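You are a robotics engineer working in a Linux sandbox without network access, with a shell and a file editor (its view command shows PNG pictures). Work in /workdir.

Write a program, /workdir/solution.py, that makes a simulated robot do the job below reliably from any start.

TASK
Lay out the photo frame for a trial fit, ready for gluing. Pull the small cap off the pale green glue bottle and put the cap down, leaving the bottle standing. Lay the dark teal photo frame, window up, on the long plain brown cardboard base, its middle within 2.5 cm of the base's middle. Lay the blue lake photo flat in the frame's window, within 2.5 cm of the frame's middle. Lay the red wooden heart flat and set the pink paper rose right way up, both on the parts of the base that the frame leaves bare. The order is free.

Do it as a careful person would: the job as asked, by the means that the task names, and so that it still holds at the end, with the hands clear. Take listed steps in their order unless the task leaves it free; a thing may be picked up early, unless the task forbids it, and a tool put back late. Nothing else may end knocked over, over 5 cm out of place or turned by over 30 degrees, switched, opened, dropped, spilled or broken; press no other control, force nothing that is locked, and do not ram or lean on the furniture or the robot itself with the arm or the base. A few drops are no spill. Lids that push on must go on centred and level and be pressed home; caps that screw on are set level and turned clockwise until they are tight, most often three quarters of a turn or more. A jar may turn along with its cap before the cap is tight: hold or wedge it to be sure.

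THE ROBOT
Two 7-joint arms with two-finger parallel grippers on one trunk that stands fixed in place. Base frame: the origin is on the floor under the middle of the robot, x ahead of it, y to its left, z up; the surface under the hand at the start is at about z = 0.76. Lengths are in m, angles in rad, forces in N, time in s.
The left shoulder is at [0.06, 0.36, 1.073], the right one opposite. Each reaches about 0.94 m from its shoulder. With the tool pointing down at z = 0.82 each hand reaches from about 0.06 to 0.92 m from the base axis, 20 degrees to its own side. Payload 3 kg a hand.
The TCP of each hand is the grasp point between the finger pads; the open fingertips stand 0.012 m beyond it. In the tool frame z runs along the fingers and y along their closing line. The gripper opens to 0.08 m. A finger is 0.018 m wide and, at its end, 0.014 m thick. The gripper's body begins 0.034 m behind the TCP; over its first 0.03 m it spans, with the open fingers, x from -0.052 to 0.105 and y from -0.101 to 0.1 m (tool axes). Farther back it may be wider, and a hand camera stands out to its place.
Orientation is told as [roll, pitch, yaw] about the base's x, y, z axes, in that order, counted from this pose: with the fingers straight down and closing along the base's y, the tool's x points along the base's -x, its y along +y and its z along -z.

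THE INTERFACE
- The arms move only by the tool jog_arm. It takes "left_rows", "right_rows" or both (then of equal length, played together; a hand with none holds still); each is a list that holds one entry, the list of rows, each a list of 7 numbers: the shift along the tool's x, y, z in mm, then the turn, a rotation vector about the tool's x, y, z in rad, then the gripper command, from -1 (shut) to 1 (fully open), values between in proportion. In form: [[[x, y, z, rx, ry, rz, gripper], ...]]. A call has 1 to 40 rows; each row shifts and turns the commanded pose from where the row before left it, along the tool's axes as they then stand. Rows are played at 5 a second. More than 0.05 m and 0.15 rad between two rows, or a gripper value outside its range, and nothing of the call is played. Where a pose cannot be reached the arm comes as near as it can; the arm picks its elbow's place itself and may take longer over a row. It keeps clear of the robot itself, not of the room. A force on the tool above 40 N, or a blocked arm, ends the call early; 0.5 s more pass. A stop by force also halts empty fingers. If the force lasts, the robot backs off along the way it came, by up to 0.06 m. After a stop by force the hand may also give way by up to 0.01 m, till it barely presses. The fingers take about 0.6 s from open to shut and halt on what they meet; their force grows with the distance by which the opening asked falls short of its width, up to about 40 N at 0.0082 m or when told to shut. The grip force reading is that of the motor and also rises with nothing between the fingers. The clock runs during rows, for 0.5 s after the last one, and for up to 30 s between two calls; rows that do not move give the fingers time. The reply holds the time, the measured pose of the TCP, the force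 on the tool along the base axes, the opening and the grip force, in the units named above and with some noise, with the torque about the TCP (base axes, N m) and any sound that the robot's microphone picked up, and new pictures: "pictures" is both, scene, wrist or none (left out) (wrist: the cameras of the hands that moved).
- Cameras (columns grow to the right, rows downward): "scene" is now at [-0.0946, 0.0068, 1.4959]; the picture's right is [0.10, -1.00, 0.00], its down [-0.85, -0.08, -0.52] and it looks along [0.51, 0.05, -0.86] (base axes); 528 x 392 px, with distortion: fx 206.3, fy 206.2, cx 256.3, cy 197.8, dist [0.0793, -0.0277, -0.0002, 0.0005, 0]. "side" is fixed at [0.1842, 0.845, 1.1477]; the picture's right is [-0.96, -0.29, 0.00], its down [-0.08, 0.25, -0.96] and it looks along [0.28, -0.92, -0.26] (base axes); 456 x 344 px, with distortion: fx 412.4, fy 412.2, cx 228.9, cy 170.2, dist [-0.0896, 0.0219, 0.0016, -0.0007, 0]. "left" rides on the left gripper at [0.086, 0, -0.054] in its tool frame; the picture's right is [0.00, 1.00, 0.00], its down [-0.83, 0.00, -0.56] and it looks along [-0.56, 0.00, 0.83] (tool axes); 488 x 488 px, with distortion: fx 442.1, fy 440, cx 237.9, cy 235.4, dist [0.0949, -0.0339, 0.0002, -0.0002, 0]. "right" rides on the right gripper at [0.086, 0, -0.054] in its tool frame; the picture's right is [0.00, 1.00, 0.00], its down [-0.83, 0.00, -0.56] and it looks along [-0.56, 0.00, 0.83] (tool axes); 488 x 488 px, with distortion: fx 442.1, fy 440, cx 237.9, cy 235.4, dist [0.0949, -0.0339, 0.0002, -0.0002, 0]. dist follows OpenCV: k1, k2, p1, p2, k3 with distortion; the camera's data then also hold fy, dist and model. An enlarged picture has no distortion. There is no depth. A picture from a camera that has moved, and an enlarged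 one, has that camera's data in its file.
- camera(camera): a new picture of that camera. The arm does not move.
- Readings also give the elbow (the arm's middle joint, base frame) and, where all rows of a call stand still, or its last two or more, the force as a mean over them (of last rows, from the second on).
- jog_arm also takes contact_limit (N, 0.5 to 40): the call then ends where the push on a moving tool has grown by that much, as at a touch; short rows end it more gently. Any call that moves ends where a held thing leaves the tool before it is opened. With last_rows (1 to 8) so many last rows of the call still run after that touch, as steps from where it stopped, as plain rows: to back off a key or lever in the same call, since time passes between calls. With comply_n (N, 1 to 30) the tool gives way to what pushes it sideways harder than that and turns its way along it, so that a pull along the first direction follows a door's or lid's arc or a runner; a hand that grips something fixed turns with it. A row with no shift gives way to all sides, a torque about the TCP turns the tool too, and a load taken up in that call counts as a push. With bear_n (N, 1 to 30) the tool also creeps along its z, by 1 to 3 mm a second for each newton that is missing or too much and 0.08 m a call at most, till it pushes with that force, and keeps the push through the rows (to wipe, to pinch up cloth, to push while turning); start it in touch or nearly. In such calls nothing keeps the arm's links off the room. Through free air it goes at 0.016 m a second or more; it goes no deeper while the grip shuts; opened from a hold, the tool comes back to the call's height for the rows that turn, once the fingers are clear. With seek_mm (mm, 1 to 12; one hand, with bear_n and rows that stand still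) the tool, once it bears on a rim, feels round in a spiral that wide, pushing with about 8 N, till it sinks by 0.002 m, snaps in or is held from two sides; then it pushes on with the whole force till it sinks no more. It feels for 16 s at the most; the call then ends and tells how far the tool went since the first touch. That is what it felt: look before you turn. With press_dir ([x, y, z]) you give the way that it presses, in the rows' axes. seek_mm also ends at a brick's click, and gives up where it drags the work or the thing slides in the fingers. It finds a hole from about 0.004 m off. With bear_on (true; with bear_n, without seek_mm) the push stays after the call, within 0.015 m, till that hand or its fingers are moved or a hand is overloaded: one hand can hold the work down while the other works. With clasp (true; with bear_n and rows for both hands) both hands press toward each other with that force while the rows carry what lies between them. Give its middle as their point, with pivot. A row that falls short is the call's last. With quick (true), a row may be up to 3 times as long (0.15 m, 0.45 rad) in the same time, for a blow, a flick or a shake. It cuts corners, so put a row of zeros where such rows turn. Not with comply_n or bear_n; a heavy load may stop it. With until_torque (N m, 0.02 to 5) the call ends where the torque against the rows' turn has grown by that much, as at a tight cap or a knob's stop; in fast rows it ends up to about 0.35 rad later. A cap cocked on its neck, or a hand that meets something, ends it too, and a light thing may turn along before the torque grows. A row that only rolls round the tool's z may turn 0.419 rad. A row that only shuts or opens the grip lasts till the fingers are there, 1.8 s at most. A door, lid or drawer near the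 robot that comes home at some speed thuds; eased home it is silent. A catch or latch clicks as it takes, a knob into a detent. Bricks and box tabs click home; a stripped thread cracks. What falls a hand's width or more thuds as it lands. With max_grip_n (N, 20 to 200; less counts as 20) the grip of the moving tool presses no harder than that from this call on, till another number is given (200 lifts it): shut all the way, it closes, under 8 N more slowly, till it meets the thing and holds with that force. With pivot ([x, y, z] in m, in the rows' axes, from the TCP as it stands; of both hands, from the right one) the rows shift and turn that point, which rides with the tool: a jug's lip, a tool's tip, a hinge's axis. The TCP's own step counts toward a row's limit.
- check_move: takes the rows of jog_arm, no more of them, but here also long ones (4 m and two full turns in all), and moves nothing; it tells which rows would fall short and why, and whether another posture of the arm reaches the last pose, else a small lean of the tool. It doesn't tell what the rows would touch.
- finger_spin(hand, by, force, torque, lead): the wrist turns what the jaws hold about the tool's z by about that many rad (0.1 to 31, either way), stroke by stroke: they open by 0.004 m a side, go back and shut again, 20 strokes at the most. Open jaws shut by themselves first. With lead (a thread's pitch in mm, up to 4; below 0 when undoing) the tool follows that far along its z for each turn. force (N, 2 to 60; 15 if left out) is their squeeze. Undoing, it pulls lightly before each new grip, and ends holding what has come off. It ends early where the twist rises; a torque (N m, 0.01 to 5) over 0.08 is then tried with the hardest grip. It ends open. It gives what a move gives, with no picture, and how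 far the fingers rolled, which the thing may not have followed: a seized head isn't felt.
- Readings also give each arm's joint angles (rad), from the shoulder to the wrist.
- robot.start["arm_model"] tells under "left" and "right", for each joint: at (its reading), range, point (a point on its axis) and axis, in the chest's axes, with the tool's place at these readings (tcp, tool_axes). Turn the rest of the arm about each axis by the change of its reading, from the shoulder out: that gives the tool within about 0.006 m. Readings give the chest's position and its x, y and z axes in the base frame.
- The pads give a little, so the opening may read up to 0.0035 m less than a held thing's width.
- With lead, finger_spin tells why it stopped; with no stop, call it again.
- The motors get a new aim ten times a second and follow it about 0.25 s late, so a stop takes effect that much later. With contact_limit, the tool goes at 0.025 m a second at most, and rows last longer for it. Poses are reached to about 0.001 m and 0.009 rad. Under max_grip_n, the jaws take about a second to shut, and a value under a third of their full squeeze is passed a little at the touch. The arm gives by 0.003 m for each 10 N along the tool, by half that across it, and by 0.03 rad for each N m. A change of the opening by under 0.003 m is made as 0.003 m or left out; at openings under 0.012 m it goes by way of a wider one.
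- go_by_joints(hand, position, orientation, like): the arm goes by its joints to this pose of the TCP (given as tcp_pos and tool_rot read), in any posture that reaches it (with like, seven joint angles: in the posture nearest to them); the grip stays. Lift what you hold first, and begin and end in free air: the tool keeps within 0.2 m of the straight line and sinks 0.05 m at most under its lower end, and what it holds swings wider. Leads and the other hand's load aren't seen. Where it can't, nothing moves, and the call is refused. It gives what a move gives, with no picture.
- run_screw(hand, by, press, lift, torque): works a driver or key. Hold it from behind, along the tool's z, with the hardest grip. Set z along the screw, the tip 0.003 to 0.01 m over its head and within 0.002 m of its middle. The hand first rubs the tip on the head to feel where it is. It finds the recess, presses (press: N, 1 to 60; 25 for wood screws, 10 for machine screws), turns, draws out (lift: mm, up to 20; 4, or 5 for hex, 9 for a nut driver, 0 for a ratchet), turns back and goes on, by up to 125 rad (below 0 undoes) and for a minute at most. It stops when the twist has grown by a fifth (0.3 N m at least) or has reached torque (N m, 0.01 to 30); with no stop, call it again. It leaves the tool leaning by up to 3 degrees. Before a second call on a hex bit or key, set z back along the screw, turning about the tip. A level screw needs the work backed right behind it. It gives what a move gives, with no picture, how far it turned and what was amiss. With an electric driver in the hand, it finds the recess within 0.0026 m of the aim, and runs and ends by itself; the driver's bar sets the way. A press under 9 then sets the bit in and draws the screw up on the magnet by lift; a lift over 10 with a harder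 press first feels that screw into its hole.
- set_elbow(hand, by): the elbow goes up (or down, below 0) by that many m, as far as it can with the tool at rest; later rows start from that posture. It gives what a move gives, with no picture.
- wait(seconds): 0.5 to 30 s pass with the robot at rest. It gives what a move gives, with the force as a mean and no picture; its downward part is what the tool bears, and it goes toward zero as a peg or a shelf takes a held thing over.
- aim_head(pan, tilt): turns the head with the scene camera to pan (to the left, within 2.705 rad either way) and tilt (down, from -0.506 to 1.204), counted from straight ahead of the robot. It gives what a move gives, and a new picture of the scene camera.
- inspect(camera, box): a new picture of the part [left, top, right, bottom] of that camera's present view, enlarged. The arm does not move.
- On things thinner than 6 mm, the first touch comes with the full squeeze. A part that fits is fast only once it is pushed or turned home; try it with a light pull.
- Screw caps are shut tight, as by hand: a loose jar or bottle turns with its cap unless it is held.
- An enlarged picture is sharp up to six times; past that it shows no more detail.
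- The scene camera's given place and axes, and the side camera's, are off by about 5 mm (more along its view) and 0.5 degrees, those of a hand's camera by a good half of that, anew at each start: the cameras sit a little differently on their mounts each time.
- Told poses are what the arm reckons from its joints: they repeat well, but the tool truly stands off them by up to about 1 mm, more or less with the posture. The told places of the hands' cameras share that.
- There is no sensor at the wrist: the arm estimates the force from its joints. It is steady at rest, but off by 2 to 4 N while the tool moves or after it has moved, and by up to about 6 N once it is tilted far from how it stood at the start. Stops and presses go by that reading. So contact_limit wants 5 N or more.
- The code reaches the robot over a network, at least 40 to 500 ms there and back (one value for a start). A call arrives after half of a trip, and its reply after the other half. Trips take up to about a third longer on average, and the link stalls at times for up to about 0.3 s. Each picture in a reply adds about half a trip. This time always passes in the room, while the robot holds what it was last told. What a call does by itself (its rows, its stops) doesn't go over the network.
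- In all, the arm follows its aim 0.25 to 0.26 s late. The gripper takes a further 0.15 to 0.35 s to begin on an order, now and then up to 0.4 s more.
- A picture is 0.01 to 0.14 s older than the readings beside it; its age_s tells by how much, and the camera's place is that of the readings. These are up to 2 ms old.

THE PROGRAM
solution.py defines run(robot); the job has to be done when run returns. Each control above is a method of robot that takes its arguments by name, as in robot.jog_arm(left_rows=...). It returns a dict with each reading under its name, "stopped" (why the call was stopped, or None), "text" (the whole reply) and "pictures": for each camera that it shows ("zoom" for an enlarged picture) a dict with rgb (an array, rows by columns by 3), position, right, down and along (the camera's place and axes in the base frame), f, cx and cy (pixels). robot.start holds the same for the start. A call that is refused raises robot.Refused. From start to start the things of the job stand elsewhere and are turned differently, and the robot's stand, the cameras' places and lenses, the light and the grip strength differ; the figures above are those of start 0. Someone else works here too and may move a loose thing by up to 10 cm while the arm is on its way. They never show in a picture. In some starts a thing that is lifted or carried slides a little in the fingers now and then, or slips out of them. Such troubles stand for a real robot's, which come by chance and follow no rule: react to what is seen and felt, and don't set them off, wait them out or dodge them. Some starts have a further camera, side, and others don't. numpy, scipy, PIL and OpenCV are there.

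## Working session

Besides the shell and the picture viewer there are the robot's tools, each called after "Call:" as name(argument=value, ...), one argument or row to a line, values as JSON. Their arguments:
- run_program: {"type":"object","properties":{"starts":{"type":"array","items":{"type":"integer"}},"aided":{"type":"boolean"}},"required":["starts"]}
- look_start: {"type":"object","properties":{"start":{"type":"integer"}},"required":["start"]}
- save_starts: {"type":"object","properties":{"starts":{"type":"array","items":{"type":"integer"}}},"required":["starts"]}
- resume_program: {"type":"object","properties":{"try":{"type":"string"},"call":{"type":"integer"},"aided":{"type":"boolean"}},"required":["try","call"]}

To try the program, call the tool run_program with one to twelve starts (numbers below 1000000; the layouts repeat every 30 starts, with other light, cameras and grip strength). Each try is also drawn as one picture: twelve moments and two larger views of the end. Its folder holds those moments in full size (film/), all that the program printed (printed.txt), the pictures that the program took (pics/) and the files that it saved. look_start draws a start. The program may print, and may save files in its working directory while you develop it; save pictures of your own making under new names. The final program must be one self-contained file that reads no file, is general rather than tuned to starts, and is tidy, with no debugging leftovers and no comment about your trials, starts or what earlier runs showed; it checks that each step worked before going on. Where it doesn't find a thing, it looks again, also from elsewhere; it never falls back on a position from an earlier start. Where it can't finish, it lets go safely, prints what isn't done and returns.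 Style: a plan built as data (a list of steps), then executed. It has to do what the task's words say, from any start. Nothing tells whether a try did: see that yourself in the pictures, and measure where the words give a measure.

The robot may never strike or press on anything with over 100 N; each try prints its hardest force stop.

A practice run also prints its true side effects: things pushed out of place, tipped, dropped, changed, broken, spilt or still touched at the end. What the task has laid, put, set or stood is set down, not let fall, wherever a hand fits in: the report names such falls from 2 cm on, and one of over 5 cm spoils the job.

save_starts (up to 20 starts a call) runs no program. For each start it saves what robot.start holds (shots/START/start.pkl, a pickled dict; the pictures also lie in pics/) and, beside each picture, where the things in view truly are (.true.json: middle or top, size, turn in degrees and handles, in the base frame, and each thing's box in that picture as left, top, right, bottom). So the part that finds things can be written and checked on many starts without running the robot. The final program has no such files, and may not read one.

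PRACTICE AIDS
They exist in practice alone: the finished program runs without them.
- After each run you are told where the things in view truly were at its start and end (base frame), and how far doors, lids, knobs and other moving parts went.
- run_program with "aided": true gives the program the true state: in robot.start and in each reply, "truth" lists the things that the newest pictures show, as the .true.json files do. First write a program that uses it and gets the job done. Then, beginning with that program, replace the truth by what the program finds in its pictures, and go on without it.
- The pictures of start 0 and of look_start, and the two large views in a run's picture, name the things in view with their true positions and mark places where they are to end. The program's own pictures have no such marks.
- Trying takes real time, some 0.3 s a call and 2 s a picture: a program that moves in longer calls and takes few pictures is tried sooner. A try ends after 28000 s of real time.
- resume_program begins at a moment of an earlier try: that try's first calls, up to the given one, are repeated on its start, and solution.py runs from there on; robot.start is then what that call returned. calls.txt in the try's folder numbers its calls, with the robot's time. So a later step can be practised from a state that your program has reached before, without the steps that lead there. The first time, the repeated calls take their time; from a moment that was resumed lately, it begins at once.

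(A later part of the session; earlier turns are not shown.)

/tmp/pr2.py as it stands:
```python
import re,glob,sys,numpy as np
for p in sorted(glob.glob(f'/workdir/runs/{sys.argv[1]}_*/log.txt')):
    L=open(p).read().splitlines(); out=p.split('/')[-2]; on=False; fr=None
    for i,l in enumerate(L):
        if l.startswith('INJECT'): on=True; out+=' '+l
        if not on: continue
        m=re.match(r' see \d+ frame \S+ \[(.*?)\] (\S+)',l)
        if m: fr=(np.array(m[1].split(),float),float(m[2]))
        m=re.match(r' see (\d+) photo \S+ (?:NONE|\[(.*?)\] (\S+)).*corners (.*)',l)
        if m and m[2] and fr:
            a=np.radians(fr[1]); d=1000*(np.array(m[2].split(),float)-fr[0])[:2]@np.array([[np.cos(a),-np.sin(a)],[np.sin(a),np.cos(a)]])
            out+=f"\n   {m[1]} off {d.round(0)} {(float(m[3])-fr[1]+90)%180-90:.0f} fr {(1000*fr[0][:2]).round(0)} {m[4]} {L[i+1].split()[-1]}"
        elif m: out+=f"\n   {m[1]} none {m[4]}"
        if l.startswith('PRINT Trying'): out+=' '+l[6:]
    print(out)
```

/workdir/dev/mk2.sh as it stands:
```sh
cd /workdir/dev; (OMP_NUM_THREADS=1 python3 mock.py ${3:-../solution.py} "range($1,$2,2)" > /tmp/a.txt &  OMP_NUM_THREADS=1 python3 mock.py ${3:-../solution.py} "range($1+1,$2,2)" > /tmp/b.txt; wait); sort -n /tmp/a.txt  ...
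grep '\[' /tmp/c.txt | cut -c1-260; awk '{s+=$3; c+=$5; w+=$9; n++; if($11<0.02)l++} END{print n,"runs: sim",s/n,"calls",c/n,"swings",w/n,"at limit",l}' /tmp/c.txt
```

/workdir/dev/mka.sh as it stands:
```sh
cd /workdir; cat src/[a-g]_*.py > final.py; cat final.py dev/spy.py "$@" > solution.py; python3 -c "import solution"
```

Call:
run_program(
  starts=[30,33,35,43,36,37,39,42,46,51,55,57],
  aided=true,
)

```text
start 30: the program ran to its end; ended at 180 s after 82 calls; force stops 0; side effects: none; picture: runs/036_start30/film.png
truly, at the start (base frame, m): glue bottle middle [0.503, 0.26, 0.824], turned 53.0 degrees; photo frame middle [0.464, 0.041, 0.765], turned -90.0 degrees; cardboard base top [0.54, -0.184, 0.77], turned 87.0 degrees; lake photo middle [0.6, -0.06, 0.761], its own corners [[0.548, -0.034, 0.76], [0.556, -0.098, 0.76], [0.652, -0.086, 0.76], [0.644, -0.023, 0.76]], 100% lying open; wooden heart middle [0.588, -0.29, 0.762], turned -76.0 degrees; cardboard base middle [0.542, -0.185, 0.765], turned 91.0 degrees; rolled paper rose middle [0.339, -0.341, 0.766], turned -109.0 degrees; glue bottle cap middle [0.503, 0.26, 0.88], turned 53.0 degrees; cardboard strut middle [0.7, 0.31, 0.762], turned -102.0 degrees; cardboard dress cut-out middle [0.655, 0.235, 0.762], turned -85.0 degrees; poppies photo middle [0.575, 0.46, 0.762], its own corners [[0.532, 0.499, 0.76], [0.522, 0.436, 0.76], [0.618, 0.421, 0.76], [0.628, 0.484, 0.76]], 100% lying open; masking tape roll middle [0.78, -0.25, 0.769], turned -90.0 degrees; marked backing board middle [0.71, 0.435, 0.762], turned -4.0 degrees; glue brush middle [0.816, 0.343, 0.765], turned -86.0 degrees; teal cover paper middle [0.64, 0.59, 0.76], its own corners [[0.516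, 0.651, 0.762], [0.51, 0.542, 0.762], [0.764, 0.528, 0.762], [0.77, 0.638, 0.762]], 100% lying open
truly, at the end (base frame, m): glue bottle middle [0.503, 0.26, 0.824], turned 53.0 degrees; photo frame middle [0.542, -0.186, 0.775], turned 176.0 degrees; cardboard base top [0.54, -0.184, 0.77], turned 87.0 degrees; lake photo middle [0.543, -0.19, 0.776], its own corners [[0.579, -0.144, 0.774], [0.515, -0.139, 0.774], [0.507, -0.236, 0.774], [0.571, -0.241, 0.774]], 100% lying open; wooden heart middle [0.626, -0.189, 0.772], turned -108.0 degrees; cardboard base middle [0.542, -0.185, 0.765], turned 91.0 degrees; rolled paper rose middle [0.339, -0.341, 0.766], turned -109.0 degrees; masking tape roll middle [0.78, -0.25, 0.769], turned -90.0 degrees; glue bottle cap middle [0.503, 0.26, 0.88], turned 53.0 degrees; green paper sheet middle [0.65, -0.568, 0.762], its own corners [[0.541, -0.423, 0.761], [0.549, -0.718, 0.77], [0.759, -0.711, 0.774], [0.751, -0.417, 0.761]], 100% lying open; poppies photo middle [0.575, 0.46, 0.762], its own corners [[0.532, 0.499, 0.76], [0.522, 0.436, 0.76], [0.618, 0.421, 0.76], [0.628, 0.484, 0.76]], 100% lying open
truly, parts that move: printer power key slides from 0 (shut) to 2 (open) mm: -0 at the start, -0 to -0 on the way, -0 at the end; printer lid turns from 0 (shut) to 105 (open) degrees: -0 at the start, -0 to -0 on the way, -0 at the end
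Trying to move the heart out of the frame's way: the heart is not in the fingers (opening 0.0000 m).
Not done: pull the cap off and put it down; set the rose right way up on the base; take the right hand clear; see that the cap stands.

start 33: the program ran to its end; ended at 178 s after 78 calls; force stops 0; side effects: none; picture: runs/036_start33/film.png
truly, at the start (base frame, m): glue bottle middle [0.661, 0.194, 0.824], turned -39.0 degrees; photo frame middle [0.508, -0.033, 0.765], turned -90.0 degrees; cardboard base top [0.63, -0.26, 0.77], turned -4.0 degrees; lake photo middle [0.75, -0.11, 0.761], its own corners [[0.698, -0.084, 0.76], [0.706, -0.148, 0.76], [0.802, -0.136, 0.76], [0.794, -0.072, 0.76]], 100% lying open; wooden heart middle [0.842, -0.278, 0.762], turned 83.0 degrees; cardboard base middle [0.629, -0.262, 0.765], turned 0.0 degrees; rolled paper rose middle [0.594, -0.463, 0.766], turned 120.0 degrees; glue bottle cap middle [0.661, 0.194, 0.88], turned -39.0 degrees; cardboard dress cut-out middle [0.805, 0.185, 0.762], turned -85.0 degrees; poppies photo middle [0.725, 0.41, 0.762], its own corners [[0.682, 0.449, 0.76], [0.672, 0.386, 0.76], [0.768, 0.371, 0.76], [0.778, 0.434, 0.76]], 100% lying open; cardboard strut middle [0.85, 0.26, 0.762], turned -102.0 degrees
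truly, at the end (base frame, m): glue bottle middle [0.661, 0.194, 0.824], turned -39.0 degrees; photo frame middle [0.63, -0.259, 0.775], turned -95.0 degrees; cardboard base top [0.63, -0.26, 0.77], turned -4.0 degrees; lake photo middle [0.628, -0.258, 0.775], its own corners [[0.583, -0.221, 0.774], [0.576, -0.285, 0.774], [0.673, -0.294, 0.774], [0.679, -0.231, 0.774]], 100% lying open; wooden heart middle [0.842, -0.278, 0.762], turned 83.0 degrees; cardboard base middle [0.63, -0.262, 0.765], turned 0.0 degrees; rolled paper rose middle [0.594, -0.463, 0.766], turned 120.0 degrees; masking tape roll middle [0.93, -0.3, 0.769], turned -90.0 degrees; glue bottle cap middle [0.661, 0.194, 0.88], turned -39.0 degrees
truly, parts that move: printer power key slides from 0 (shut) to 2 (open) mm: -0 at the start, -0 to -0 on the way, -0 at the end; printer lid turns from 0 (shut) to 105 (open) degrees: -0 at the start, -0 to -0 on the way, -0 at the end
Trying to lay the frame on the base: the right hand did not get there: stopped in row 17 (right hand): the held thing left the tool; the commanded pose is now the measured one.
Not done: pull the cap off and put it down; lay the heart on the base; set the rose right way up on the base; take the right hand clear; see that the cap stands.

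start 35: the program ran to its end; ended at 137 s after 55 calls; force stops 0; side effects: none; picture: runs/036_start35/film.png
truly, at the start (base frame, m): glue bottle middle [0.687, 0.16, 0.824], turned 105.0 degrees; photo frame middle [0.513, -0.051, 0.765], turned -90.0 degrees; cardboard base top [0.71, -0.234, 0.77], turned -75.0 degrees; lake photo middle [0.8, -0.06, 0.761], its own corners [[0.748, -0.034, 0.76], [0.756, -0.098, 0.76], [0.852, -0.086, 0.76], [0.844, -0.023, 0.76]], 100% lying open; wooden heart middle [0.831, -0.379, 0.762], turned -63.0 degrees; cardboard base middle [0.708, -0.234, 0.765], turned -71.0 degrees; rolled paper rose middle [0.538, -0.293, 0.766], turned 153.0 degrees; glue bottle cap middle [0.687, 0.16, 0.88], turned 105.0 degrees; cardboard dress cut-out middle [0.855, 0.235, 0.762], turned -85.0 degrees
truly, at the end (base frame, m): glue bottle middle [0.687, 0.16, 0.824], turned 105.0 degrees; photo frame middle [0.707, -0.236, 0.775], turned -169.0 degrees; cardboard base top [0.71, -0.234, 0.77], turned -75.0 degrees; lake photo middle [0.706, -0.238, 0.776], its own corners [[0.726, -0.184, 0.774], [0.664, -0.199, 0.774], [0.686, -0.293, 0.774], [0.748, -0.278, 0.774]], 100% lying open; wooden heart middle [0.831, -0.379, 0.762], turned -63.0 degrees; cardboard base middle [0.708, -0.234, 0.765], turned -71.0 degrees; rolled paper rose middle [0.538, -0.293, 0.766], turned 153.0 degrees; masking tape roll middle [0.98, -0.25, 0.769], turned -90.0 degrees; green paper sheet middle [0.85, -0.568, 0.762], its own corners [[0.741, -0.423, 0.761], [0.749, -0.718, 0.77], [0.959, -0.712, 0.774], [0.951, -0.417, 0.761]], 100% lying open
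truly, parts that move: printer lid turns from 0 (shut) to 105 (open) degrees: -0 at the start, -0 to -0 on the way, -0 at the end
Not done: pull the cap off and put it down; lay the heart on the base; set the rose right way up on the base; take the right hand clear; see that the cap stands.

start 43: the program ran to its end; ended at 157 s after 68 calls; force stops 0; side effects: none; picture: runs/036_start43/film.png
truly, at the start (base frame, m): glue bottle middle [0.581, 0.216, 0.824], turned 5.0 degrees; photo frame middle [0.397, 0.036, 0.765], turned -90.0 degrees; cardboard base top [0.549, -0.201, 0.77], turned 67.0 degrees; lake photo middle [0.65, -0.01, 0.761], its own corners [[0.598, 0.016, 0.76], [0.606, -0.048, 0.76], [0.702, -0.036, 0.76], [0.694, 0.028, 0.76]], 100% lying open; wooden heart middle [0.747, -0.222, 0.762], turned -51.0 degrees; cardboard base middle [0.551, -0.202, 0.765], turned 71.0 degrees; rolled paper rose middle [0.462, -0.346, 0.766], turned 151.0 degrees; glue bottle cap middle [0.581, 0.216, 0.88], turned 5.0 degrees; masking tape roll middle [0.83, -0.2, 0.769], turned -90.0 degrees; green paper sheet middle [0.7, -0.518, 0.762], its own corners [[0.591, -0.373, 0.761], [0.599, -0.668, 0.77], [0.809, -0.661, 0.774], [0.801, -0.367, 0.761]], 100% lying open; cardboard dress cut-out middle [0.705, 0.285, 0.762], turned -85.0 degrees
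truly, at the end (base frame, m): glue bottle middle [0.581, 0.216, 0.824], turned 5.0 degrees; photo frame middle [0.552, -0.202, 0.775], turned -22.0 degrees; cardboard base top [0.549, -0.201, 0.77], turned 67.0 degrees; lake photo middle [0.551, -0.211, 0.775], its own corners [[0.599, -0.178, 0.774], [0.541, -0.154, 0.774], [0.503, -0.243, 0.774], [0.562, -0.268, 0.774]], 100% lying open; wooden heart middle [0.747, -0.222, 0.762], turned -51.0 degrees; cardboard base middle [0.551, -0.202, 0.765], turned 71.0 degrees; rolled paper rose middle [0.462, -0.346, 0.766], turned 151.0 degrees; masking tape roll middle [0.83, -0.2, 0.769], turned -90.0 degrees; glue bottle cap middle [0.581, 0.216, 0.88], turned 5.0 degrees; green paper sheet middle [0.7, -0.518, 0.762], its own corners [[0.591, -0.373, 0.761], [0.599, -0.668, 0.77], [0.809, -0.661, 0.774], [0.801, -0.367, 0.761]], 100% lying open; poppies photo middle [0.625, 0.51, 0.762], its own corners [[0.582, 0.549, 0.76], [0.572, 0.486, 0.76], [0.668, 0.471, 0.76], [0.678, 0.534, 0.76]], 100% lying open
truly, parts that move: printer power key slides from 0 (shut) to 2 (open) mm: -0 at the start, -0 to -0 on the way, -0 at the end; printer print key slides from 0 (shut) to 2 (open) mm: -0 at the start, -0 to -0 on the way, -0 at the end
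Trying to lay the frame on the base: the frame is not in the fingers (opening 0.0000 m).
Not done: pull the cap off and put it down; lay the heart on the base; set the rose right way up on the base; take the right hand clear; see that the cap stands.

start 36: the program ran to its end; ended at 181 s after 91 calls; force stops 0; side effects: none; picture: runs/036_start36/film.png
truly, at the start (base frame, m): glue bottle middle [0.759, 0.309, 0.824], turned -31.0 degrees; photo frame middle [0.507, -0.017, 0.765], turned -90.0 degrees; cardboard base top [0.68, -0.21, 0.77], turned -4.0 degrees; lake photo middle [0.8, -0.06, 0.761], its own corners [[0.748, -0.034, 0.76], [0.756, -0.098, 0.76], [0.852, -0.086, 0.76], [0.844, -0.023, 0.76]], 100% lying open; wooden heart middle [0.853, -0.257, 0.762], turned 104.0 degrees; cardboard base middle [0.679, -0.212, 0.765], turned 0.0 degrees; rolled paper rose middle [0.584, -0.239, 0.766], turned 56.0 degrees; glue bottle cap middle [0.759, 0.309, 0.88], turned -31.0 degrees; cardboard dress cut-out middle [0.855, 0.235, 0.762], turned -85.0 degrees; poppies photo middle [0.775, 0.46, 0.762], its own corners [[0.732, 0.499, 0.76], [0.722, 0.436, 0.76], [0.818, 0.421, 0.76], [0.828, 0.484, 0.76]], 100% lying open; masking tape roll middle [0.98, -0.25, 0.769], turned -90.0 degrees; cardboard strut middle [0.9, 0.31, 0.762], turned -102.0 degrees
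truly, at the end (base frame, m): glue bottle middle [0.759, 0.309, 0.824], turned -31.0 degrees; photo frame middle [0.68, -0.209, 0.775], turned -95.0 degrees; cardboard base top [0.68, -0.21, 0.77], turned -4.0 degrees; lake photo middle [0.678, -0.212, 0.775], its own corners [[0.632, -0.176, 0.774], [0.627, -0.24, 0.774], [0.723, -0.248, 0.774], [0.729, -0.185, 0.774]], 100% lying open; wooden heart middle [0.853, -0.257, 0.762], turned 104.0 degrees; cardboard base middle [0.679, -0.212, 0.765], turned 0.0 degrees; rolled paper rose middle [0.687, -0.124, 0.776], turned 41.0 degrees; masking tape roll middle [0.98, -0.25, 0.769], turned -90.0 degrees
Trying to move the rose out of the frame's way: the rose is not in the fingers (opening 0.0003 m).
Not done: pull the cap off and put it down; lay the heart on the base; set the rose right way up on the base; take the right hand clear; see that the cap stands.

start 37: the program ran to its end; ended at 129 s after 64 calls; force stops 0; side effects: none; picture: runs/036_start37/film.png
truly, at the start (base frame, m): glue bottle middle [0.712, 0.216, 0.824], turned -69.0 degrees; photo frame middle [0.509, -0.041, 0.765], turned -90.0 degrees; cardboard base top [0.689, -0.205, 0.77], turned 102.0 degrees; lake photo middle [0.8, -0.06, 0.761], its own corners [[0.748, -0.034, 0.76], [0.756, -0.098, 0.76], [0.852, -0.086, 0.76], [0.844, -0.023, 0.76]], 100% lying open; wooden heart middle [0.804, -0.369, 0.762], turned -102.0 degrees; cardboard base middle [0.691, -0.205, 0.765], turned 106.0 degrees; rolled paper rose middle [0.498, -0.252, 0.766], turned -163.0 degrees; glue bottle cap middle [0.712, 0.216, 0.88], turned -69.0 degrees
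truly, at the end (base frame, m): glue bottle middle [0.712, 0.216, 0.824], turned -69.0 degrees; photo frame middle [0.69, -0.205, 0.775], turned -171.0 degrees; cardboard base top [0.689, -0.205, 0.77], turned 102.0 degrees; lake photo middle [0.691, -0.205, 0.776], its own corners [[0.715, -0.152, 0.774], [0.652, -0.162, 0.774], [0.667, -0.258, 0.774], [0.73, -0.248, 0.774]], 100% lying open; wooden heart middle [0.804, -0.369, 0.762], turned -102.0 degrees; cardboard base middle [0.691, -0.205, 0.765], turned 106.0 degrees; rolled paper rose middle [0.498, -0.252, 0.766], turned -163.0 degrees; masking tape roll middle [0.98, -0.25, 0.769], turned -90.0 degrees; green paper sheet middle [0.85, -0.568, 0.762], its own corners [[0.741, -0.423, 0.761], [0.749, -0.718, 0.77], [0.959, -0.712, 0.774], [0.951, -0.417, 0.761]], 100% lying open
truly, parts that move: printer power key slides from 0 (shut) to 2 (open) mm: -0 at the start, -0 to -0 on the way, -0 at the end; printer lid turns from 0 (shut) to 105 (open) degrees: -0 at the start, -0 to -0 on the way, -0 at the end
Not done: pull the cap off and put it down; lay the heart on the base; set the rose right way up on the base; take the right hand clear; see that the cap stands.

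start 39: the program ran to its end; ended at 136 s after 63 calls; force stops 0; side effects: none; picture: runs/036_start39/film.png
truly, at the start (base frame, m): glue bottle middle [0.801, 0.102, 0.824], turned 27.0 degrees; photo frame middle [0.608, -0.005, 0.765], turned -90.0 degrees; cardboard base top [0.63, -0.21, 0.77], turned -4.0 degrees; lake photo middle [0.75, -0.06, 0.761], its own corners [[0.698, -0.034, 0.76], [0.706, -0.098, 0.76], [0.802, -0.086, 0.76], [0.794, -0.023, 0.76]], 100% lying open; wooden heart middle [0.775, -0.251, 0.762], turned 133.0 degrees; cardboard base middle [0.629, -0.212, 0.765], turned 0.0 degrees; rolled paper rose middle [0.516, -0.382, 0.766], turned -10.0 degrees; glue bottle cap middle [0.801, 0.102, 0.88], turned 27.0 degrees; cardboard dress cut-out middle [0.805, 0.235, 0.762], turned -85.0 degrees; poppies photo middle [0.725, 0.46, 0.762], its own corners [[0.682, 0.499, 0.76], [0.672, 0.436, 0.76], [0.768, 0.421, 0.76], [0.778, 0.484, 0.76]], 100% lying open; cardboard strut middle [0.85, 0.31, 0.762], turned -102.0 degrees; marked backing board middle [0.86, 0.435, 0.762], turned -4.0 degrees
truly, at the end (base frame, m): glue bottle middle [0.801, 0.102, 0.824], turned 27.0 degrees; photo frame middle [0.63, -0.211, 0.775], turned -96.0 degrees; cardboard base top [0.63, -0.21, 0.77], turned -4.0 degrees; lake photo middle [0.628, -0.212, 0.776], its own corners [[0.583, -0.175, 0.774], [0.576, -0.239, 0.774], [0.672, -0.25, 0.774], [0.68, -0.186, 0.774]], 100% lying open; wooden heart middle [0.775, -0.251, 0.762], turned 133.0 degrees; cardboard base middle [0.629, -0.212, 0.765], turned 0.0 degrees; rolled paper rose middle [0.516, -0.382, 0.766], turned -10.0 degrees; masking tape roll middle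 [0.93, -0.25, 0.769], turned -90.0 degrees; glue bottle cap middle [0.801, 0.102, 0.88], turned 27.0 degrees; green paper sheet middle [0.8, -0.568, 0.762], its own corners [[0.691, -0.423, 0.761], [0.699, -0.718, 0.77], [0.909, -0.712, 0.774], [0.901, -0.417, 0.761]], 100% lying open
truly, parts that move: printer lid turns from 0 (shut) to 105 (open) degrees: -0 at the start, -0 to -0 on the way, -0 at the end
Not done: pull the cap off and put it down; lay the heart on the base; set the rose right way up on the base; take the right hand clear; see that the cap stands.

start 42: the program ran to its end; ended at 149 s after 65 calls; force stops 0; side effects: none; picture: runs/036_start42/film.png
truly, at the start (base frame, m): glue bottle middle [0.841, 0.007, 0.824], turned -130.0 degrees; photo frame middle [0.593, -0.071, 0.765], turned -90.0 degrees; cardboard base top [0.63, -0.26, 0.77], turned -4.0 degrees; lake photo middle [0.75, -0.11, 0.761], its own corners [[0.698, -0.084, 0.76], [0.706, -0.148, 0.76], [0.802, -0.136, 0.76], [0.794, -0.072, 0.76]], 100% lying open; wooden heart middle [0.769, -0.423, 0.762], turned 118.0 degrees; cardboard base middle [0.629, -0.262, 0.765], turned 0.0 degrees; rolled paper rose middle [0.414, -0.383, 0.766], turned 130.0 degrees; glue bottle cap middle [0.841, 0.007, 0.88], turned -130.0 degrees; cardboard dress cut-out middle [0.805, 0.185, 0.762], turned -85.0 degrees
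truly, at the end (base frame, m): glue bottle middle [0.841, 0.007, 0.824], turned -130.0 degrees; photo frame middle [0.629, -0.267, 0.775], turned -95.0 degrees; cardboard base top [0.63, -0.26, 0.77], turned -4.0 degrees; lake photo middle [0.627, -0.27, 0.775], its own corners [[0.581, -0.235, 0.774], [0.576, -0.298, 0.774], [0.673, -0.305, 0.774], [0.678, -0.242, 0.774]], 100% lying open; wooden heart middle [0.769, -0.423, 0.762], turned 118.0 degrees; cardboard base middle [0.629, -0.262, 0.765], turned 0.0 degrees; rolled paper rose middle [0.414, -0.383, 0.766], turned 130.0 degrees; masking tape roll middle [0.93, -0.3, 0.769], turned -90.0 degrees; glue bottle cap middle [0.841, 0.007, 0.88], turned -130.0 degrees; green paper sheet middle [0.8, -0.618, 0.762], its own corners [[0.691, -0.473, 0.761], [0.699, -0.768, 0.77], [0.909, -0.761, 0.774], [0.901, -0.467, 0.761]], 100% lying open
truly, parts that move: printer power key slides from 0 (shut) to 2 (open) mm: -0 at the start, -0 to -0 on the way, -0 at the end; printer print key slides from 0 (shut) to 2 (open) mm: -0 at the start, -0 to -0 on the way, -0 at the end
Not done: pull the cap off and put it down; lay the heart on the base; set the rose right way up on the base; take the right hand clear; see that the cap stands.

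start 46: the program ran to its end; ended at 156 s after 63 calls; force stops 0; side effects: none; picture: runs/036_start46/film.png
truly, at the start (base frame, m): glue bottle middle [0.752, 0.312, 0.824], turned 27.0 degrees; photo frame middle [0.445, -0.035, 0.765], turned -90.0 degrees; cardboard base top [0.63, -0.21, 0.77], turned -4.0 degrees; lake photo middle [0.75, -0.06, 0.761], its own corners [[0.698, -0.034, 0.76], [0.706, -0.098, 0.76], [0.802, -0.086, 0.76], [0.794, -0.023, 0.76]], 100% lying open; wooden heart middle [0.79, -0.375, 0.762], turned -24.0 degrees; cardboard base middle [0.629, -0.212, 0.765], turned 0.0 degrees; rolled paper rose middle [0.517, -0.373, 0.766], turned 136.0 degrees; glue bottle cap middle [0.752, 0.312, 0.88], turned 27.0 degrees; cardboard dress cut-out middle [0.805, 0.235, 0.762], turned -85.0 degrees; poppies photo middle [0.725, 0.46, 0.762], its own corners [[0.682, 0.499, 0.76], [0.672, 0.436, 0.76], [0.768, 0.421, 0.76], [0.778, 0.484, 0.76]], 100% lying open; cardboard strut middle [0.85, 0.31, 0.762], turned -102.0 degrees
truly, at the end (base frame, m): glue bottle middle [0.752, 0.312, 0.824], turned 27.0 degrees; photo frame middle [0.632, -0.21, 0.775], turned -96.0 degrees; cardboard base top [0.63, -0.21, 0.77], turned -4.0 degrees; lake photo middle [0.629, -0.212, 0.776], its own corners [[0.584, -0.176, 0.774], [0.578, -0.239, 0.774], [0.675, -0.249, 0.774], [0.681, -0.185, 0.774]], 100% lying open; wooden heart middle [0.79, -0.375, 0.762], turned -24.0 degrees; cardboard base middle [0.629, -0.212, 0.765], turned 0.0 degrees; rolled paper rose middle [0.517, -0.373, 0.766], turned 136.0 degrees; masking tape roll middle [0.93, -0.25, 0.769], turned -90.0 degrees; glue bottle cap middle [0.752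, 0.312, 0.88], turned 27.0 degrees
truly, parts that move: printer power key slides from 0 (shut) to 2 (open) mm: -0 at the start, -0 to -0 on the way, -0 at the end
Not done: pull the cap off and put it down; lay the heart on the base; set the rose right way up on the base; take the right hand clear; see that the cap stands.

start 51: the program ran to its end; ended at 151 s after 63 calls; force stops 0; side effects: none; picture: runs/036_start51/film.png
truly, at the start (base frame, m): glue bottle middle [0.78, 0.31, 0.824], turned -132.0 degrees; photo frame middle [0.621, 0.07, 0.765], turned -90.0 degrees; cardboard base top [0.698, -0.178, 0.77], turned 74.0 degrees; lake photo middle [0.8, -0.06, 0.761], its own corners [[0.748, -0.034, 0.76], [0.756, -0.098, 0.76], [0.852, -0.086, 0.76], [0.844, -0.023, 0.76]], 100% lying open; wooden heart middle [0.806, -0.292, 0.762], turned 67.0 degrees; cardboard base middle [0.7, -0.179, 0.765], turned 78.0 degrees; rolled paper rose middle [0.496, -0.281, 0.766], turned 40.0 degrees; glue bottle cap middle [0.78, 0.31, 0.88], turned -132.0 degrees; poppies photo middle [0.775, 0.46, 0.762], its own corners [[0.732, 0.499, 0.76], [0.722, 0.436, 0.76], [0.818, 0.421, 0.76], [0.828, 0.484, 0.76]], 100% lying open; cardboard dress cut-out middle [0.855, 0.235, 0.762], turned -85.0 degrees; cardboard strut middle [0.9, 0.31, 0.762], turned -102.0 degrees
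truly, at the end (base frame, m): glue bottle middle [0.78, 0.31, 0.824], turned -132.0 degrees; photo frame middle [0.698, -0.178, 0.775], turned -17.0 degrees; cardboard base top [0.698, -0.178, 0.77], turned 74.0 degrees; lake photo middle [0.701, -0.179, 0.775], its own corners [[0.745, -0.142, 0.774], [0.684, -0.124, 0.774], [0.656, -0.217, 0.774], [0.718, -0.235, 0.774]], 100% lying open; wooden heart middle [0.806, -0.292, 0.762], turned 67.0 degrees; cardboard base middle [0.7, -0.179, 0.765], turned 78.0 degrees; rolled paper rose middle [0.496, -0.281, 0.766], turned 40.0 degrees; masking tape roll middle [0.98, -0.25, 0.769], turned -90.0 degrees; green paper sheet middle [0.85, -0.568, 0.762], its own corners [[0.741, -0.423, 0.761], [0.749, -0.718, 0.77], [0.959, -0.712, 0.774], [0.951, -0.417, 0.761]], 100% lying open
truly, parts that move: printer lid turns from 0 (shut) to 105 (open) degrees: -0 at the start, -0 to -0 on the way, -0 at the end
Not done: pull the cap off and put it down; lay the heart on the base; set the rose right way up on the base; take the right hand clear; see that the cap stands.

start 55: the program ran to its end; ended at 143 s after 63 calls; force stops 0; side effects: none; picture: runs/036_start55/film.png
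truly, at the start (base frame, m): glue bottle middle [0.635, 0.326, 0.824], turned -74.0 degrees; photo frame middle [0.535, 0.048, 0.765], turned -90.0 degrees; cardboard base top [0.58, -0.21, 0.77], turned -4.0 degrees; lake photo middle [0.7, -0.06, 0.761], its own corners [[0.648, -0.034, 0.76], [0.656, -0.098, 0.76], [0.752, -0.086, 0.76], [0.744, -0.023, 0.76]], 100% lying open; wooden heart middle [0.7, -0.246, 0.762], turned -7.0 degrees; cardboard base middle [0.579, -0.212, 0.765], turned 0.0 degrees; rolled paper rose middle [0.423, -0.299, 0.766], turned -114.0 degrees; glue bottle cap middle [0.635, 0.326, 0.88], turned -74.0 degrees; poppies photo middle [0.675, 0.46, 0.762], its own corners [[0.632, 0.499, 0.76], [0.622, 0.436, 0.76], [0.718, 0.421, 0.76], [0.728, 0.484, 0.76]], 100% lying open; cardboard dress cut-out middle [0.755, 0.235, 0.762], turned -85.0 degrees; cardboard strut middle [0.8, 0.31, 0.762], turned -102.0 degrees
truly, at the end (base frame, m): glue bottle middle [0.635, 0.326, 0.824], turned -74.0 degrees; photo frame middle [0.579, -0.212, 0.775], turned -95.0 degrees; cardboard base top [0.58, -0.21, 0.77], turned -4.0 degrees; lake photo middle [0.575, -0.214, 0.775], its own corners [[0.529, -0.179, 0.774], [0.525, -0.242, 0.774], [0.621, -0.25, 0.774], [0.626, -0.186, 0.774]], 100% lying open; wooden heart middle [0.7, -0.246, 0.762], turned -7.0 degrees; cardboard base middle [0.579, -0.212, 0.765], turned 0.0 degrees; rolled paper rose middle [0.423, -0.299, 0.766], turned -114.0 degrees; masking tape roll middle [0.88, -0.25, 0.769], turned -90.0 degrees; glue bottle cap middle [0.635, 0.326, 0.88], turned -74.0 degrees; green paper sheet middle [0.75, -0.568, 0.762], its own corners [[0.641, -0.423, 0.761], [0.649, -0.718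, 0.77], [0.859, -0.712, 0.774], [0.851, -0.417, 0.761]], 100% lying open
truly, parts that move: printer lid turns from 0 (shut) to 105 (open) degrees: -0 at the start, -0 to -0 on the way, -0 at the end
Not done: pull the cap off and put it down; lay the heart on the base; set the rose right way up on the base; take the right hand clear; see that the cap stands.

start 57: the program ran to its end; ended at 165 s after 72 calls; force stops 0; side effects: none; picture: runs/036_start57/film.png
truly, at the start (base frame, m): glue bottle middle [0.701, 0.278, 0.824], turned -114.0 degrees; photo frame middle [0.564, 0.04, 0.765], turned -90.0 degrees; cardboard base top [0.7, -0.213, 0.77], turned -169.0 degrees; lake photo middle [0.8, -0.01, 0.761], its own corners [[0.748, 0.016, 0.76], [0.756, -0.048, 0.76], [0.852, -0.036, 0.76], [0.844, 0.028, 0.76]], 100% lying open; wooden heart middle [0.839, -0.314, 0.762], turned 144.0 degrees; cardboard base middle [0.7, -0.211, 0.765], turned -166.0 degrees; rolled paper rose middle [0.552, -0.31, 0.766], turned 13.0 degrees; glue bottle cap middle [0.701, 0.278, 0.88], turned -114.0 degrees; cardboard dress cut-out middle [0.855, 0.285, 0.762], turned -85.0 degrees; poppies photo middle [0.775, 0.51, 0.762], its own corners [[0.732, 0.549, 0.76], [0.722, 0.486, 0.76], [0.818, 0.471, 0.76], [0.828, 0.534, 0.76]], 100% lying open; cardboard strut middle [0.9, 0.36, 0.762], turned -102.0 degrees
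truly, at the end (base frame, m): glue bottle middle [0.701, 0.278, 0.824], turned -114.0 degrees; photo frame middle [0.702, -0.212, 0.775], turned -81.0 degrees; cardboard base top [0.7, -0.213, 0.77], turned -169.0 degrees; lake photo middle [0.7, -0.216, 0.776], its own corners [[0.647, -0.192, 0.774], [0.657, -0.255, 0.774], [0.753, -0.239, 0.774], [0.742, -0.176, 0.776]], 100% lying open; wooden heart middle [0.839, -0.314, 0.762], turned 144.0 degrees; cardboard base middle [0.7, -0.211, 0.765], turned -165.0 degrees; rolled paper rose middle [0.552, -0.31, 0.766], turned 13.0 degrees; masking tape roll middle [0.98, -0.2, 0.769], turned -90.0 degrees; green paper sheet middle [0.85, -0.518, 0.762], its own corners [[0.741, -0.373, 0.761], [0.749, -0.668, 0.77], [0.959, -0.661, 0.774], [0.951, -0.367, 0.761]], 100% lying open; glue bottle cap middle [0.701, 0.278, 0.88], turned -114.0 degrees
truly, parts that move: printer power key slides from 0 (shut) to 2 (open) mm: -0 at the start, -0 to -0 on the way, -0 at the end
Not done: pull the cap off and put it down; lay the heart on the base; set the rose right way up on the base; take the right hand clear; see that the cap stands.
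```

```bash
cd /workdir; python3 /tmp/pr2.py 036; grep -A6 INJECT runs/036_start35/log.txt | head -0; grep -E "n=(11|12|13|14|15|16) .*op=0.001" runs/036_start35/log.txt | cut -c1-150
```

```text
036_start30 INJECT 0 (0, 4.5)
   82 off [3. 1.] -0 fr [ 542. -186.] [14, 14, 14, 14] top 17 True
036_start33 INJECT 3 (0, -4.5)
   70 off [ 8. -6.] -1 fr [ 628. -260.] [14, 20, 21, 14] top 22 False
   72 off [ 5. -8.] -2 fr [ 628. -261.] [14, 20, 21, 14] top 22 False
   78 off [0. 1.] -0 fr [ 628. -260.] [14, 14, 14, 14] top 17 True
036_start35 INJECT 5 (0, -5)
   55 off [ 2. -1.] 2 fr [ 707. -236.] [14, 14, 14, 14] top 17 True
036_start36 INJECT 6 (0, 9)
   83 off [1. 6.] -0 fr [ 679. -210.] [21, 14, 14, 21] top 22 False
   85 off [5. 9.] -0 fr [ 679. -209.] [21, 14, 14, 21] top 22 False
   91 off [-0. -3.] 0 fr [ 678. -209.] [14, 14, 14, 14] top 17 True
036_start37 INJECT 7 (0, -9)
   56 off [  1. -11.] -2 fr [ 687. -204.] [14, 21, 21, 14] top 22 False
   58 off [  4. -14.] -2 fr [ 687. -204.] [14, 21, 21, 14] top 22 False
   64 off [-0.  1.] 0 fr [ 689. -204.] [14, 14, 14, 14] top 17 True
036_start39 INJECT 9 (14, 0)
   55 off [16. -0.] 2 fr [ 631. -210.] [14, 14, 21, 21] top 23 False
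   57 off [19.  2.] 3 fr [ 631. -210.] [14, 14, 21, 21] top 23 False
   63 off [-2. -2.] -1 fr [ 630. -211.] [14, 14, 14, 14] top 17 True
036_start42 INJECT 12 (13, 8)
   57 off [16.  7.] 1 fr [ 631. -268.] [21, 19, 21, 21] top 23 False
   59 off [22. 10.] 1 fr [ 630. -267.] [21, 19, 21, 21] top 23 False
   65 off [-3. -3.] 1 fr [ 630. -268.] [14, 14, 14, 14] top 17 True
036_start43 INJECT 13 (0, 5)
   68 off [-9. -2.] -1 fr [ 552. -202.] [14, 14, 14, 14] top 17 True
036_start46 INJECT 6 (0, 9)
   55 off [9. 8.] -2 fr [ 630. -212.] [21, 14, 14, 21] top 22 False
   57 off [ 5. 10.] -1 fr [ 630. -211.] [21, 14, 14, 21] top 22 False
   63 off [ 0. -3.] 0 fr [ 630. -212.] [14, 14, 14, 14] top 17 True
036_start51 INJECT 21 (-16, 7)
   55 off [ 8. -9.] 3 fr [ 697. -180.] [21, 14, 14, 21] top 22 False
   57 off [ 4. -7.] 3 fr [ 697. -180.] [21, 14, 14, 21] top 22 False
   63 off [ 1. -3.] 1 fr [ 697. -180.] [14, 14, 14, 14] top 17 True
036_start55 INJECT 25 (5, 22)
   55 off [ 9. 23.] -1 fr [ 578. -210.] [22, 14, 14, 22] top 23 False
   57 off [ 5. 26.] 1 fr [ 578. -211.] [22, 14, 14, 22] top 23 False
   63 off [-4. -3.] 1 fr [ 578. -213.] [14, 14, 14, 14] top 17 True
036_start57 INJECT 27 (25, -35)
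   56 off [ 30. -39.] 0 fr [ 702. -213.] [21, 20, 19, 21] top 22 False
   58 off [ 30. -28.] 1 fr [ 703. -218.] [21, 20, 19, 21] top 22 False
   64 off [  1. -11.] 0 fr [ 702. -213.] [14, 21, 21, 16] top 22 False
   66 off [-2. -9.] -0 fr [ 702. -212.] [14, 21, 21, 16] top 22 False
   72 off [-1. -3.] -0 fr [ 702. -213.] [14, 14, 14, 16] top 16 True
  50 t=125.3 jog r n=13 p=[0.7001, -0.2139, 0.8455] F=[0.4, -1.0, 2.1] op=0.0015 
```

```bash
cd /workdir; sh dev/mka.sh; time sh dev/mk2.sh 0 90
```

```text
90 runs: sim 300.378 calls 203.778 swings 4.38889 at limit 7
real	4m42.134s
user	8m41.401s
sys	0m27.006s
```

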